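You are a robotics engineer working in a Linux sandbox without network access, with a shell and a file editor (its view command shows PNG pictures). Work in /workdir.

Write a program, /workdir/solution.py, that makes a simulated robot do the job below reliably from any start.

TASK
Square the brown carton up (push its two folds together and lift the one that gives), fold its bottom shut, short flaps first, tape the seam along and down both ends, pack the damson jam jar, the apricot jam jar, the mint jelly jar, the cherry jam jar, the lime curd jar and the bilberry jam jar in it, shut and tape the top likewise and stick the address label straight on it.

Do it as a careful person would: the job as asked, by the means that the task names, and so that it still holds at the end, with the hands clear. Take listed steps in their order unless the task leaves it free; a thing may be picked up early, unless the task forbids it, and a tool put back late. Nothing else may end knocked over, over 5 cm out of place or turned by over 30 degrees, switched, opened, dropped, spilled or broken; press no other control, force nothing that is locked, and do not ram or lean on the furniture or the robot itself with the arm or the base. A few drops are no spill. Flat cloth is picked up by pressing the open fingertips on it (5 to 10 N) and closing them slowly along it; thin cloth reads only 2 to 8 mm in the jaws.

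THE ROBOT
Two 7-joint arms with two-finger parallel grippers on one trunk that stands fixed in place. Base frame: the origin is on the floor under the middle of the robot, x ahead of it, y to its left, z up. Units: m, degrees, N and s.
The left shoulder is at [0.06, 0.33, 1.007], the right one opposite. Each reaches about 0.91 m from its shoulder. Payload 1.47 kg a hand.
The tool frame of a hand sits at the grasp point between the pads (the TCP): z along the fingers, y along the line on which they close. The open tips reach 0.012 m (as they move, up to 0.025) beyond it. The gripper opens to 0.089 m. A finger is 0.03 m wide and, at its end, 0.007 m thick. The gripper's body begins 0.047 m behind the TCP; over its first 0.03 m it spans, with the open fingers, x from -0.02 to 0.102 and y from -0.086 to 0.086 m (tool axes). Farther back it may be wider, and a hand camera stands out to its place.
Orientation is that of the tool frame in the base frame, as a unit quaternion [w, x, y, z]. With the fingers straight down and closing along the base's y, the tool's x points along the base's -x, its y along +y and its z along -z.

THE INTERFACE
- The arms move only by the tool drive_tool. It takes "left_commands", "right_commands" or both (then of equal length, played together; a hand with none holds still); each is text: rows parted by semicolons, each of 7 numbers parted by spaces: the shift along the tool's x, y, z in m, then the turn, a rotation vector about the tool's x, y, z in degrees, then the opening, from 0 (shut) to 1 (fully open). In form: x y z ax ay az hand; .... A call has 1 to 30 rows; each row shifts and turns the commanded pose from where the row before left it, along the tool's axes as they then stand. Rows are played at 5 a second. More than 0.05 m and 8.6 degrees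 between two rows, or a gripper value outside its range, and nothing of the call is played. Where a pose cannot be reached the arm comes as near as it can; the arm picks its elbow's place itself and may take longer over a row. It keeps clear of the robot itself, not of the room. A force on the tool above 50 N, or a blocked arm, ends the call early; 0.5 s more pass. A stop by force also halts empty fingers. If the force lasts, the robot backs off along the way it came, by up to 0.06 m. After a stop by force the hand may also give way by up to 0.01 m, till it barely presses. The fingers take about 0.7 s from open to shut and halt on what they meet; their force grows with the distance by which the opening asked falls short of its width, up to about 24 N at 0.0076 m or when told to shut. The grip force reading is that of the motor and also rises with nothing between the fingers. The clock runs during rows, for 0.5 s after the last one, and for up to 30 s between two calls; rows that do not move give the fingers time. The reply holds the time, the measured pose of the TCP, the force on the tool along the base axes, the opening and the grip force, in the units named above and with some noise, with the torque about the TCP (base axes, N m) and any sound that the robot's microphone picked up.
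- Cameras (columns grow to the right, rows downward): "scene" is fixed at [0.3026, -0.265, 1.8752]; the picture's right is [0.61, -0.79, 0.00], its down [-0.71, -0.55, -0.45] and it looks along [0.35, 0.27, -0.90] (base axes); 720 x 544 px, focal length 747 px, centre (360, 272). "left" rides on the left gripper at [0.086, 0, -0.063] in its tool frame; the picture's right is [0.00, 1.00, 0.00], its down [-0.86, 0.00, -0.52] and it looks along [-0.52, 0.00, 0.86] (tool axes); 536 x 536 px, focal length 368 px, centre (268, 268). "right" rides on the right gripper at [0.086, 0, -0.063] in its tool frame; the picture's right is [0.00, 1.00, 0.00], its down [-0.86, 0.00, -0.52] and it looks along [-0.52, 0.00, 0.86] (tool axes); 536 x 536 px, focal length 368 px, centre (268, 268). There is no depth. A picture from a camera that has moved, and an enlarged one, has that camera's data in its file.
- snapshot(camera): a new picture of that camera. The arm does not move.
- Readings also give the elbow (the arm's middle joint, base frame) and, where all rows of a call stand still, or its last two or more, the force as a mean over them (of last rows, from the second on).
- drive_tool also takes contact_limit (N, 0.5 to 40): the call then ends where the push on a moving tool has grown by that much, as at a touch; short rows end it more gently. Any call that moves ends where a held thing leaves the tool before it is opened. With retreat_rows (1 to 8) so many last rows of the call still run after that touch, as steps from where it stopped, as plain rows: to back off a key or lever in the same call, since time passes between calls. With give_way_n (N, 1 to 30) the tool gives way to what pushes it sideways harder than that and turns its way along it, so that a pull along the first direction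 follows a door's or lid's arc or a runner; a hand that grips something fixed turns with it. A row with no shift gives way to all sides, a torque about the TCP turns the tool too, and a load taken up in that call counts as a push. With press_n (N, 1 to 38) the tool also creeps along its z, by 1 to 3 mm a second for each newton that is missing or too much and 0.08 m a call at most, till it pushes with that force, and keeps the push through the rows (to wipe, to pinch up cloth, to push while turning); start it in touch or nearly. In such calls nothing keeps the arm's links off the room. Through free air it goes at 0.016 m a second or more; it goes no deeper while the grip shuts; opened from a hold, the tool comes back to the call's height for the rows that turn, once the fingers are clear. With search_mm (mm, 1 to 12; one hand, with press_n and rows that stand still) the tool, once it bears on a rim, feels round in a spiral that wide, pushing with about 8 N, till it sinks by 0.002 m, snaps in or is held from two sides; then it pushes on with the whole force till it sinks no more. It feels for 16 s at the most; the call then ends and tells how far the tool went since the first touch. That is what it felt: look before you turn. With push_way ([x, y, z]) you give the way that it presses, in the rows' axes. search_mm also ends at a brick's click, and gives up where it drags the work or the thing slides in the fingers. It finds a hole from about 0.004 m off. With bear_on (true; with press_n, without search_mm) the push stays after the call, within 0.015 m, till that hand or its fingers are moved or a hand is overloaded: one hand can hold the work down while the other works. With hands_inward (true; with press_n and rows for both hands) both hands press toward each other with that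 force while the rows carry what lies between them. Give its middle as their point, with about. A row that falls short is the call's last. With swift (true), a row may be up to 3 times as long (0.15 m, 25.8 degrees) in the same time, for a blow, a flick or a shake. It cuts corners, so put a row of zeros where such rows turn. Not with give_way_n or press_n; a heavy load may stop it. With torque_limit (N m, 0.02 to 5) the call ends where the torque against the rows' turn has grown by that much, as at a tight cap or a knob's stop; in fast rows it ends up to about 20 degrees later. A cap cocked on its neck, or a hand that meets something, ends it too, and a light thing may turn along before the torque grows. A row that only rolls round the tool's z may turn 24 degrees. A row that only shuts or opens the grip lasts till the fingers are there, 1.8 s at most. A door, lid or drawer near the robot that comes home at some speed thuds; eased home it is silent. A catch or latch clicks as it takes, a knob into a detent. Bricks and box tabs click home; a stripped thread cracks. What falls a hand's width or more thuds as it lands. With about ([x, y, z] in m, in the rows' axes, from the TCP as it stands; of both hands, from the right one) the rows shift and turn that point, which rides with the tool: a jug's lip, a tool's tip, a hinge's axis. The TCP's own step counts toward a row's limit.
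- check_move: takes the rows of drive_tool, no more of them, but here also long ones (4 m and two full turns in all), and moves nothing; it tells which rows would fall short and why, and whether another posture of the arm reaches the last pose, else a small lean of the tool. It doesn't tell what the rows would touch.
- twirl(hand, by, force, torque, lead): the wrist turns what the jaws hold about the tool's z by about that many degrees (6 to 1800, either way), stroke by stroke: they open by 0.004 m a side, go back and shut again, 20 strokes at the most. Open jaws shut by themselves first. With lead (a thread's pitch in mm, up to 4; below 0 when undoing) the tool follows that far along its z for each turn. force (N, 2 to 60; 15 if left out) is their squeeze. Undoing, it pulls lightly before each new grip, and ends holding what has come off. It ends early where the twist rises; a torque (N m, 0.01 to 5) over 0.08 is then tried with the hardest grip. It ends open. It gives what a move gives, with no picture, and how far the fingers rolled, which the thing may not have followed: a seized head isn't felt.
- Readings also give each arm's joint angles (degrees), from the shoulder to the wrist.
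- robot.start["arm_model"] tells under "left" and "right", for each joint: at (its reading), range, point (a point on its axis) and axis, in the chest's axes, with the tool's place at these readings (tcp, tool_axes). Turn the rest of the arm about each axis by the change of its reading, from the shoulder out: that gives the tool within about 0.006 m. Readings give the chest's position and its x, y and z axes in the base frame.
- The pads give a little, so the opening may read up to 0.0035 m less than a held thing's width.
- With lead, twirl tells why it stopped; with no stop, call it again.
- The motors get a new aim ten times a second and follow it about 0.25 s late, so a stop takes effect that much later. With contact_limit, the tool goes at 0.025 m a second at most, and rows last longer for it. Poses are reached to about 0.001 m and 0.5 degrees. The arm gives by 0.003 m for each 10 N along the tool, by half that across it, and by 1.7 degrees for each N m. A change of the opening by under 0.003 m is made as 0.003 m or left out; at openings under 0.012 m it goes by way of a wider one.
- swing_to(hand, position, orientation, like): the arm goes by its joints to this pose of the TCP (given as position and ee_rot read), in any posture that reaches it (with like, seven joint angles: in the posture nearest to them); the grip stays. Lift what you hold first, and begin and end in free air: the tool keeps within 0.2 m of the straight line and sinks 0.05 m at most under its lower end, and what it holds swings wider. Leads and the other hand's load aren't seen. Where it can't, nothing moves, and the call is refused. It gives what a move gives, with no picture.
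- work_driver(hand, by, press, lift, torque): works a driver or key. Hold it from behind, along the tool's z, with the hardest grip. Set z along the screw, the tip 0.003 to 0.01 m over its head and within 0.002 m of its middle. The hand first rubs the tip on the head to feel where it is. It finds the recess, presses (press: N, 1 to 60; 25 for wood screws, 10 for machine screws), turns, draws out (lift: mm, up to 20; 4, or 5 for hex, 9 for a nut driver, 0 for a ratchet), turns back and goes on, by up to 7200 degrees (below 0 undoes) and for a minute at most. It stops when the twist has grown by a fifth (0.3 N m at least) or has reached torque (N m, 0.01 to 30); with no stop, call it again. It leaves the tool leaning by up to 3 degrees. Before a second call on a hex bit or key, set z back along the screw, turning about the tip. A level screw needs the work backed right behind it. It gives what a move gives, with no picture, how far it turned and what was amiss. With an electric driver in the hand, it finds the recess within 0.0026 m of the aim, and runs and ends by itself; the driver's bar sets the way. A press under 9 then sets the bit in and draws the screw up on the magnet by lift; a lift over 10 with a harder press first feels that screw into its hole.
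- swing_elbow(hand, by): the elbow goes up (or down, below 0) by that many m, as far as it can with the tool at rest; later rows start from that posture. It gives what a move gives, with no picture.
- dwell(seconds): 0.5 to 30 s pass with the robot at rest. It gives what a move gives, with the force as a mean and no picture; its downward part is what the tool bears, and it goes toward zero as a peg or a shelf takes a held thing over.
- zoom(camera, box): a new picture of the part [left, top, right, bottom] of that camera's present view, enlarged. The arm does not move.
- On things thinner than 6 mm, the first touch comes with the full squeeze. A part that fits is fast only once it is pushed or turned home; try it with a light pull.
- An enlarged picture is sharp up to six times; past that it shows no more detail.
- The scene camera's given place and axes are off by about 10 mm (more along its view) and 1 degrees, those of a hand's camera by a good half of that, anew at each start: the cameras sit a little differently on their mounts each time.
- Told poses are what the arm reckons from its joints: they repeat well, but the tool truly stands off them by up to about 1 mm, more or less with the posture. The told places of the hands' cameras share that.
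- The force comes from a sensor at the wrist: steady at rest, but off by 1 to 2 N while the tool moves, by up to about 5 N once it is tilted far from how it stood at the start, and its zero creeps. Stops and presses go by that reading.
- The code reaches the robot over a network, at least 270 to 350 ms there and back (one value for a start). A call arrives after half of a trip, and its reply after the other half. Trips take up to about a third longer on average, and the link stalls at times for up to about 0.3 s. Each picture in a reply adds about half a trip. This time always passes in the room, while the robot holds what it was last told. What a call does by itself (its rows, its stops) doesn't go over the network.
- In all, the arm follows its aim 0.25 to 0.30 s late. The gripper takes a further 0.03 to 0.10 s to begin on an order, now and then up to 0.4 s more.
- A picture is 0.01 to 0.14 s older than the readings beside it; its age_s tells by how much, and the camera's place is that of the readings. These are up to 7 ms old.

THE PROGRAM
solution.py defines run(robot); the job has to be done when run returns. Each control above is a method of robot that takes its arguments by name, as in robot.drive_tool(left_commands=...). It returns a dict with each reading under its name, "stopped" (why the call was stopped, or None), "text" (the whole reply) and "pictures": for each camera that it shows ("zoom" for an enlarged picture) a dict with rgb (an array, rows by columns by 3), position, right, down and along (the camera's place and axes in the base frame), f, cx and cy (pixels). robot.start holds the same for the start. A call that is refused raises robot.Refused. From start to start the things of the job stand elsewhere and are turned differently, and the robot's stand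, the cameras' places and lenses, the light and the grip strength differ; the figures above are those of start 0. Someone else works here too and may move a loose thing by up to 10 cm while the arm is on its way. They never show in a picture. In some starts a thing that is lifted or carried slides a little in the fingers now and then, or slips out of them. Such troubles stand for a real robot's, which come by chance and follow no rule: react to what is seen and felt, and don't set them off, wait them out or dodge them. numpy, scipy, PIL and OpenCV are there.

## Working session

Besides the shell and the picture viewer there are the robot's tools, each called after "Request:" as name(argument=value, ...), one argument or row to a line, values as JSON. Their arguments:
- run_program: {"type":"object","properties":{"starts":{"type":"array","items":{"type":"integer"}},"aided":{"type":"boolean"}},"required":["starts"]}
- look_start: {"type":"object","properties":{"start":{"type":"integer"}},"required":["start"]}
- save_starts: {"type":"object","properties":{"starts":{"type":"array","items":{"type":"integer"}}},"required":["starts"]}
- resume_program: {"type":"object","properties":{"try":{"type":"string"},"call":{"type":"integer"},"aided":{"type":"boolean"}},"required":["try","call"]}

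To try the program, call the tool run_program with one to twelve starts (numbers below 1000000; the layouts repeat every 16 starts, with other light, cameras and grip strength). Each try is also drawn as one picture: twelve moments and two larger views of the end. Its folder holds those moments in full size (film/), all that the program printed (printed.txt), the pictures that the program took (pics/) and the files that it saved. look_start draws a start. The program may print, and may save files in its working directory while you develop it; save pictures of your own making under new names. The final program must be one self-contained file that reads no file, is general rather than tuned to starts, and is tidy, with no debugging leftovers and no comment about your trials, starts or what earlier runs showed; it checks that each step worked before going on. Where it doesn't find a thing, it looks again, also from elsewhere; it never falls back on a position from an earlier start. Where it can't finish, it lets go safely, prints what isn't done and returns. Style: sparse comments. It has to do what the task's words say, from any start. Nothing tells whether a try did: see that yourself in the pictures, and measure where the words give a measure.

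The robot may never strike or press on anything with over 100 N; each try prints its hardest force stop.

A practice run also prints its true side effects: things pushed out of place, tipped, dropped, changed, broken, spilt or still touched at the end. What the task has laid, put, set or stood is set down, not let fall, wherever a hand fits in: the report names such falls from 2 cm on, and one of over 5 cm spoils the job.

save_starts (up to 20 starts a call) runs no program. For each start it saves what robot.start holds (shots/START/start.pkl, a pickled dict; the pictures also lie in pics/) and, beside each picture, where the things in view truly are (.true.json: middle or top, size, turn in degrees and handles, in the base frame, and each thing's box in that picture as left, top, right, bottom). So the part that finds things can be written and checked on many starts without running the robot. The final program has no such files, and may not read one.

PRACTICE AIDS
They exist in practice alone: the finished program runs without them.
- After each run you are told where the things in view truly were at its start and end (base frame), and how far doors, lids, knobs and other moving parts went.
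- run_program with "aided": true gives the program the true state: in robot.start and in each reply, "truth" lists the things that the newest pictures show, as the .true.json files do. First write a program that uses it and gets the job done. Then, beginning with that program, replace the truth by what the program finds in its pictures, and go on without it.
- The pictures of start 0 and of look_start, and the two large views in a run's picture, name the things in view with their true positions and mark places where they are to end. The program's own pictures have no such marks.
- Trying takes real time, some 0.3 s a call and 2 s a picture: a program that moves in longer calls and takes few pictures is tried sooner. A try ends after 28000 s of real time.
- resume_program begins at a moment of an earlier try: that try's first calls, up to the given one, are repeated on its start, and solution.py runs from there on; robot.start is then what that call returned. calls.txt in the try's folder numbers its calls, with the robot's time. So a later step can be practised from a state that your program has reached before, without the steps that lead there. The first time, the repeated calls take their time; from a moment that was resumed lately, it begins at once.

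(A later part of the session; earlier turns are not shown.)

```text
truly, parts that move: brown carton back wall turns from 90 (shut) to 0 (open) degrees: 178 at the start, 45.6 to 178 on the way, 88.4 at the end; brown carton back bottom flap turns from 90 (shut) to 0 (open) degrees: 0 at the start, -32.9 to 90.3 on the way, 90 at the end; brown carton right wall turns from 90 (shut) to 0 (open) degrees: 2 at the start, 2 to 134.4 on the way, 91.6 at the end; brown carton right bottom flap turns from 90 (shut) to 0 (open) degrees: -0 at the start, -0 to 96 on the way, 89.7 at the end; brown carton back top flap turns from 90 (shut) to 0 (open) degrees: 0 at the start, -32.6 to 90.3 on the way, 90 at the end; brown carton right top flap turns from 90 (shut) to 0 (open) degrees: -0 at the start, -1.2 to 90.3 on the way, 89.8 at the end; brown carton left bottom flap turns from 90 (shut) to 0 (open) degrees: 0 at the start, 0 to 95.1 on the way, 89.7 at the end; brown carton left wall turns from 90 (shut) to 0 (open) degrees: 2 at the start, 2 to 109.2 on the way, 91.6 at the end
The carton is packed, taped and labelled.

start 162: the program ran to its end; ended at 1180 s after 444 calls; force stops 0; side effects: none; picture: runs/082_start162/film.png
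truly, at the start (base frame, m): brown carton middle [0.58, -0.019, 0.742], turned -83.0 degrees; damson jam jar middle [0.491, 0.198, 0.772], turned -54.0 degrees; brown carton inside top [0.536, -0.025, 0.828], turned -83.0 degrees; apricot jam jar middle [0.718, 0.158, 0.772], turned 100.0 degrees; mint jelly jar middle [0.503, 0.285, 0.772], turned 71.0 degrees; cherry jam jar middle [0.586, -0.365, 0.772], turned -97.0 degrees; lime curd jar middle [0.785, -0.027, 0.772], turned -151.0 degrees; bilberry jam jar middle [0.778, -0.318, 0.772], turned -6.0 degrees; address label middle [0.683, 0.281, 0.816], turned -61.0 degrees; brown carton back wall middle [0.6, -0.188, 0.752], turned to 178.0 degrees (shut 90.0, open 0.0); brown carton back bottom flap middle [0.507, -0.199, 0.752], turned to 0.0 degrees (shut 90.0, open 0.0); brown carton left bottom flap middle [0.487, 0.005, 0.749], turned to 0.0 degrees (shut 90.0, open 0.0); brown carton back top flap middle [0.693, -0.177, 0.752], turned to 0.0 degrees (shut 90.0, open 0.0); brown carton left wall middle [0.576, 0.015, 0.749], turned to 2.0 degrees (shut 90.0, open 0.0); brown carton front bottom flap middle [0.487, -0.03, 0.742], turned to 0.0 degrees (shut 90.0, open 0.0); red tape gun middle [0.628, -0.485, 0.769], turned 0.0 degrees
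truly, at the end (base frame, m): brown carton middle [0.531, -0.072, 0.792], turned 166.0 degrees; address label middle [0.542, 0.061, 0.845], turned -104.0 degrees; brown carton right top flap middle [0.478, 0.029, 0.839], turned to 89.7 degrees (shut 90.0, open 0.0); brown carton back top flap middle [0.567, 0.053, 0.843], turned to 90.0 degrees (shut 90.0, open 0.0); brown carton front top flap middle [0.541, -0.031, 0.843], turned to 90.0 degrees (shut 90.0, open 0.0); brown carton left top flap middle [0.631, -0.007, 0.839], turned to 89.7 degrees (shut 90.0, open 0.0); brown carton right wall middle [0.436, 0.041, 0.792], turned to 91.7 degrees (shut 90.0, open 0.0); brown carton back wall middle [0.578, 0.095, 0.792], turned to 88.3 degrees (shut 90.0, open 0.0); brown carton left wall middle [0.673, -0.018, 0.792], turned to 91.7 degrees (shut 90.0, open 0.0); label feeder middle [0.706, 0.293, 0.777], turned -61.0 degrees
truly, parts that move: brown carton back wall turns from 90 (shut) to 0 (open) degrees: 178 at the start, 45 to 178 on the way, 88.3 at the end; brown carton back bottom flap turns from 90 (shut) to 0 (open) degrees: 0 at the start, -33.8 to 90.3 on the way, 90 at the end; brown carton left bottom flap turns from 90 (shut) to 0 (open) degrees: 0 at the start, 0 to 96 on the way, 89.7 at the end; brown carton back top flap turns from 90 (shut) to 0 (open) degrees: 0 at the start, -33 to 90.3 on the way, 90 at the end; brown carton left wall turns from 90 (shut) to 0 (open) degrees: 2 at the start, 2 to 110.1 on the way, 91.7 at the end; brown carton front bottom flap turns from 90 (shut) to 0 (open) degrees: 0 at the start, -33.8 to 90.3 on the way, 90 at the end; brown carton right bottom flap turns from 90 (shut) to 0 (open) degrees: -0 at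 the start, -0 to 97 on the way, 89.7 at the end; brown carton right wall turns from 90 (shut) to 0 (open) degrees: 2 at the start, 2 to 135 on the way, 91.7 at the end
At 89 s: a thing slipped out of the right hand.
At 657 s: a thing slipped out of the left hand.
The carton is packed, taped and labelled.

start 163: the program ran to its end; ended at 1312 s after 518 calls; force stops 0; side effects: none; picture: runs/082_start163/film.png
truly, at the start (base frame, m): brown carton middle [0.555, -0.065, 0.742], turned -90.0 degrees; damson jam jar middle [0.733, 0.048, 0.772], turned -86.0 degrees; brown carton inside top [0.51, -0.065, 0.828], turned -90.0 degrees; apricot jam jar middle [0.571, 0.103, 0.772], turned 75.0 degrees; mint jelly jar middle [0.493, 0.134, 0.772], turned 113.0 degrees; cherry jam jar middle [0.45, -0.416, 0.772], turned -138.0 degrees; lime curd jar middle [0.56, -0.412, 0.772], turned -71.0 degrees; bilberry jam jar middle [0.691, -0.43, 0.772], turned 1.0 degrees; address label middle [0.58, 0.235, 0.816], turned -90.0 degrees; brown carton left bottom flap middle [0.465, -0.03, 0.749], turned to 0.0 degrees (shut 90.0, open 0.0); brown carton left wall middle [0.555, -0.03, 0.749], turned to 2.0 degrees (shut 90.0, open 0.0); label feeder middle [0.606, 0.235, 0.777], turned -90.0 degrees; brown carton front bottom flap middle [0.461, -0.065, 0.742], turned to 0.0 degrees (shut 90.0, open 0.0); brown carton back bottom flap middle [0.461, -0.235, 0.752], turned to 0.0 degrees (shut 90.0, open 0.0); brown carton left top flap middle [0.645, -0.03, 0.749], turned to 0.0 degrees (shut 90.0, open 0.0); brown carton front top flap middle [0.649, -0.065, 0.742], turned to 0.0 degrees (shut 90.0, open 0.0)
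truly, at the end (base frame, m): brown carton middle [0.53, -0.073, 0.792], turned 165.0 degrees; damson jam jar middle [0.609, 0.051, 0.779], turned 132.0 degrees; apricot jam jar middle [0.53, 0.074, 0.779], turned 65.0 degrees; mint jelly jar middle [0.516, 0.022, 0.779], turned -178.0 degrees; bilberry jam jar middle [0.595, -0.004, 0.779], turned 84.0 degrees; address label middle [0.575, 0.235, 0.815], turned -91.0 degrees; brown carton back top flap middle [0.57, 0.061, 0.87], turned to 51.0 degrees (shut 90.0, open 0.0); brown carton front top flap middle [0.539, -0.04, 0.87], turned to 52.2 degrees (shut 90.0, open 0.0); label feeder middle [0.606, 0.235, 0.777], turned -90.0 degrees; brown carton right top flap middle [0.478, 0.03, 0.84], turned to 88.5 degrees (shut 90.0, open 0.0); brown carton back wall middle [0.579, 0.094, 0.792], turned to 88.7 degrees (shut 90.0, open 0.0); brown carton right wall middle [0.437, 0.043, 0.792], turned to 91.3 degrees (shut 90.0, open 0.0)
truly, parts that move: brown carton left bottom flap turns from 90 (shut) to 0 (open) degrees: 0 at the start, 0 to 95.6 on the way, 89.7 at the end; brown carton left wall turns from 90 (shut) to 0 (open) degrees: 2 at the start, 2 to 109.4 on the way, 91.3 at the end; brown carton front bottom flap turns from 90 (shut) to 0 (open) degrees: 0 at the start, -33.1 to 90.3 on the way, 90 at the end; brown carton back bottom flap turns from 90 (shut) to 0 (open) degrees: 0 at the start, -32.7 to 90.3 on the way, 90 at the end; brown carton left top flap turns from 90 (shut) to 0 (open) degrees: 0 at the start, -0.7 to 96.8 on the way, 88.4 at the end; brown carton front top flap turns from 90 (shut) to 0 (open) degrees: 0 at the start, -32.7 to 90.3 on the way, 52.2 at the end; brown carton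 back wall turns from 90 (shut) to 0 (open) degrees: 178 at the start, 45 to 178 on the way, 88.7 at the end; brown carton back top flap turns from 90 (shut) to 0 (open) degrees: 0 at the start, -33.9 to 90.3 on the way, 51 at the end
At 109 s: something is in the way of the left hand.
At 878 s: a thing slipped out of the right hand.
At 961 s: a thing slipped out of the right hand.
At 1020 s: there is no way to grip the tape gun.
At 1074 s: there is no way to grip the tape gun.
At 1135 s: there is no way to grip the tape gun.
At 1190 s: there is no way to grip the tape gun.
At 1243 s: there is no way to grip the tape gun.
At 1304 s: there is no way to grip the tape gun.
Stopped, as it did not work out in 8 attempts. Not done: tape the top, stick the label on.
```

```bash
cd /workdir; cmp solution.py dev/final_082.py && echo same; ls runs/082_start163/film; ls runs/082_start163/pics/*png | tail -75 | xargs -n1 basename | tr '\n' ' '
```

```text
same
00_0s.png
01_38s.png
02_93s.png
03_134s.png
04_195s.png
05_312s.png
06_435s.png
07_664s.png
08_779s.png
09_911s.png
10_1132s.png
11_1312s.png
398_left.png 399_right.png 401_left.png 402_right.png 408_left.png 409_right.png 412_right.png 417_right.png 420_right.png 431_left.png 432_right.png 434_left.png 435_right.png 437_left.png 438_right.png 440_left.png 441_right.png 446_left.png 447_right.png 451_right.png 456_left.png 457_right.png 459_left.png 460_right.png 462_left.png 463_right.png 465_left.png 466_right.png 471_left.png 472_right.png 476_right.png 481_left.png 482_right.png 484_left.png 485_right.png 487_left.png 488_right.png 490_left.png 491_right.png 496_left.png 497_right.png 501_right.png 506_left.png 507_right.png 509_left.png 510_right.png 512_left.png 513_right.png 515_left.png 516_right.png 521_left.png 522_right.png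 525_right.png 531_left.png 532_right.png 534_left.png 535_right.png 537_left.png 538_right.png 540_left.png 541_right.png 546_left.png 547_right.png 550_right.png 555_left.png 556_right.png 559_left.png 560_right.png 562_left.png 563_right.png 565_left.png 566_right.png 571_left.png 572_right.png 575_right.png 
```

View /workdir/runs/082_start163/film.png

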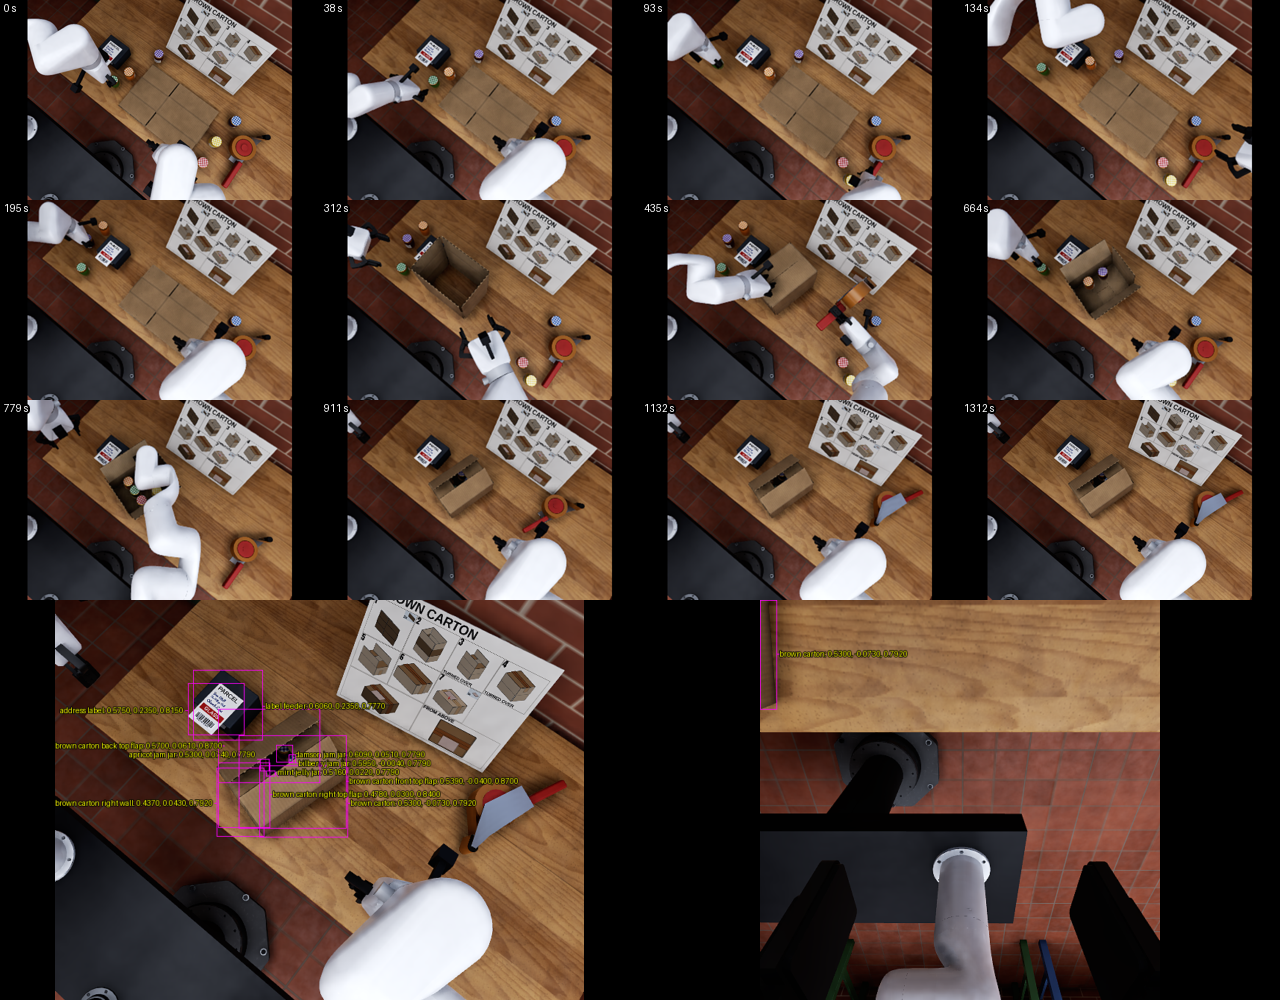

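```bash
cd /workdir; cmp solution.py dev/final_082.py && echo same; ls runs | grep '^082'; ls runs/082_start152/film; sed -n 1,40p dev/sheet.py
```

```text
same
082_start152
082_start153
082_start154
082_start155
082_start156
082_start157
082_start158
082_start159
082_start160
082_start161
082_start162
082_start163
00_0s.png
01_37s.png
02_82s.png
03_127s.png
04_181s.png
05_262s.png
06_334s.png
07_473s.png
08_653s.png
09_808s.png
10_945s.png
11_1060s.png
import sys, glob
from PIL import Image, ImageDraw
# usage: sheet.py out cols width files...
out, cols, w = sys.argv[1], int(sys.argv[2]), int(sys.argv[3])
fs = sys.argv[4:]
ims = [Image.open(f).convert('RGB') for f in fs]
ims = [i.resize((w, int(i.size[1] * w / i.size[0])), Image.LANCZOS) for i in ims]
h = max(i.size[1] for i in ims)
rows = (len(ims) + cols - 1) // cols
W = Image.new('RGB', (cols * w, rows * h))
for k, i in enumerate(ims):
    d = ImageDraw.Draw(i); d.rectangle([0, 0, 130, 12], fill='black'); d.text((2, 0), fs[k].split('/')[-1][:-4], fill='white')
    W.paste(i, ((k % cols) * w, (k // cols) * h))
W.save(out)
```

```bash
cd /workdir; ls runs/082_start152; python3 -c "
from PIL import Image
import glob
for f in ['runs/082_start152/film.png']+glob.glob('runs/082_start152/film/11_*'):
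    print(f, Image.open(f).size)
"; mkdir -p /tmp/v; for s in 152 153 154 155 156 157 158 159 160 161 162 163; do cp runs/082_start$s/film/11_*.png /tmp/v/end_$s.png; done; python3 dev/sheet.py /tmp/v/sheetA.png 3 640 /tmp/v/end_15[2-7].png; python3 dev/sheet.py /tmp/v/sheetB.png 3 640 /tmp/v/end_15[89].png /tmp/v/end_16*.png; for s in 152 153 154 155 156 157 158 159 160 161 162 163; do echo "== $s"; tail -n 12 runs/082_start$s/printed.txt | cut -c1-200; done
```

```text
calls.txt
film
film.png
pics
printed.txt
solution.py
runs/082_start152/film.png (1280, 1000)
runs/082_start152/film/11_1060s.png (640, 400)
== 152
At 65 s: a thing slipped out of the right hand.
At 718 s: a thing slipped out of the right hand.
The carton is packed, taped and labelled.
== 153
At 928 s: a thing slipped out of the right hand.
At 1001 s: a thing slipped out of the right hand.
The carton is packed, taped and labelled.
== 154
The carton is packed, taped and labelled.
== 155
At 148 s: something is in the way of the left hand.
At 450 s: the tape gun has slid in the fingers.
At 770 s: a thing slipped out of the left hand.
At 1067 s: the tape gun has slid in the fingers.
The carton is packed, taped and labelled.
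== 156
At 199 s: the carton does not open.
The carton is packed, taped and labelled.
== 157
At 550 s: a thing slipped out of the left hand.
The carton is packed, taped and labelled.
== 158
At 158 s: the left hand missed its grip.
At 270 s: the carton does not open.
The carton is packed, taped and labelled.
== 159
At 64 s: the right hand missed its grip.
The carton is packed, taped and labelled.
== 160
The carton is packed, taped and labelled.
== 161
The carton is packed, taped and labelled.
== 162
At 89 s: a thing slipped out of the right hand.
At 657 s: a thing slipped out of the left hand.
The carton is packed, taped and labelled.
== 163
At 109 s: something is in the way of the left hand.
At 878 s: a thing slipped out of the right hand.
At 961 s: a thing slipped out of the right hand.
At 1020 s: there is no way to grip the tape gun.
At 1074 s: there is no way to grip the tape gun.
At 1135 s: there is no way to grip the tape gun.
At 1190 s: there is no way to grip the tape gun.
At 1243 s: there is no way to grip the tape gun.
At 1304 s: there is no way to grip the tape gun.
Stopped, as it did not work out in 8 attempts. Not done: tape the top, stick the label on.
```

View /tmp/v/sheetA.png

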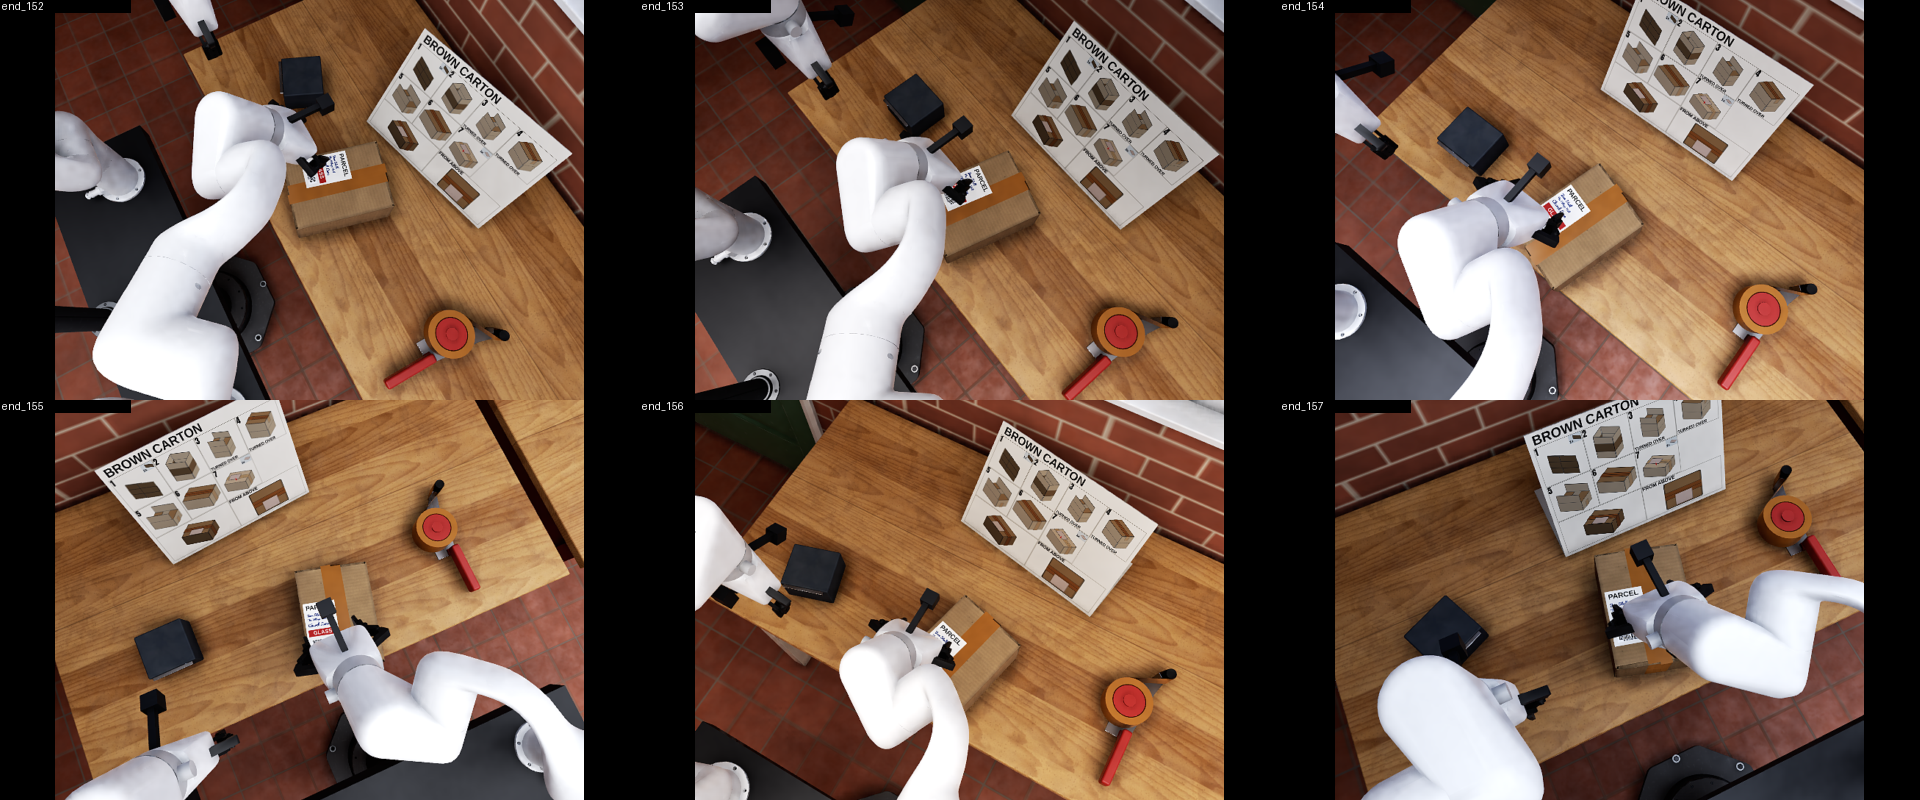

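View /tmp/v/sheetB.png

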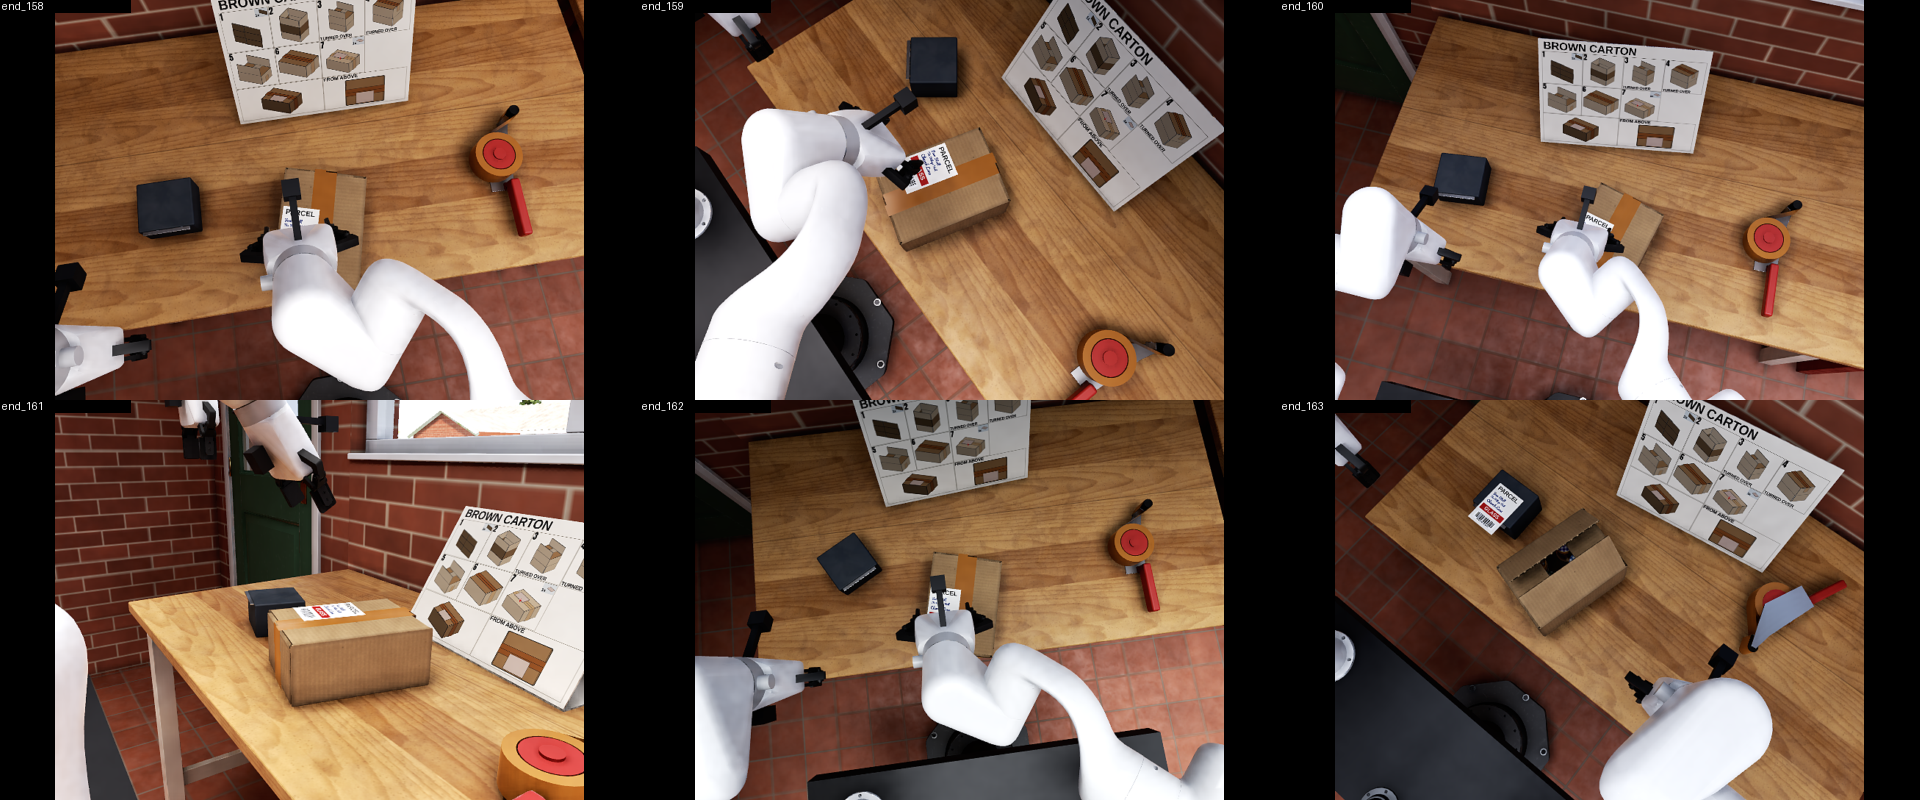

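```bash
cd /workdir; wc -l solution.py; python3 -m py_compile solution.py && echo compiles; grep -nE "truth|open\(|pickle|imwrite|\.save\(|np\.load|imread|DEBUG|debug" solution.py | head; grep -nE "^import|^from" solution.py; grep -niE "#.*(start [0-9]|trial|earlier run|try [0-9])" solution.py | head; cmp solution.py runs/082_start163/solution.py && echo "same as last run"
```

```text
1822 solution.py
compiles
2:import colorsys
3:import re
4:from contextlib import suppress
5:from functools import partial
6:from itertools import chain
8:import cv2
9:import numpy as np
10:from scipy import ndimage
11:from scipy.optimize import least_squares, linear_sum_assignment
12:from scipy.spatial import KDTree
13:from scipy.spatial.transform import Rotation
same as last run
```

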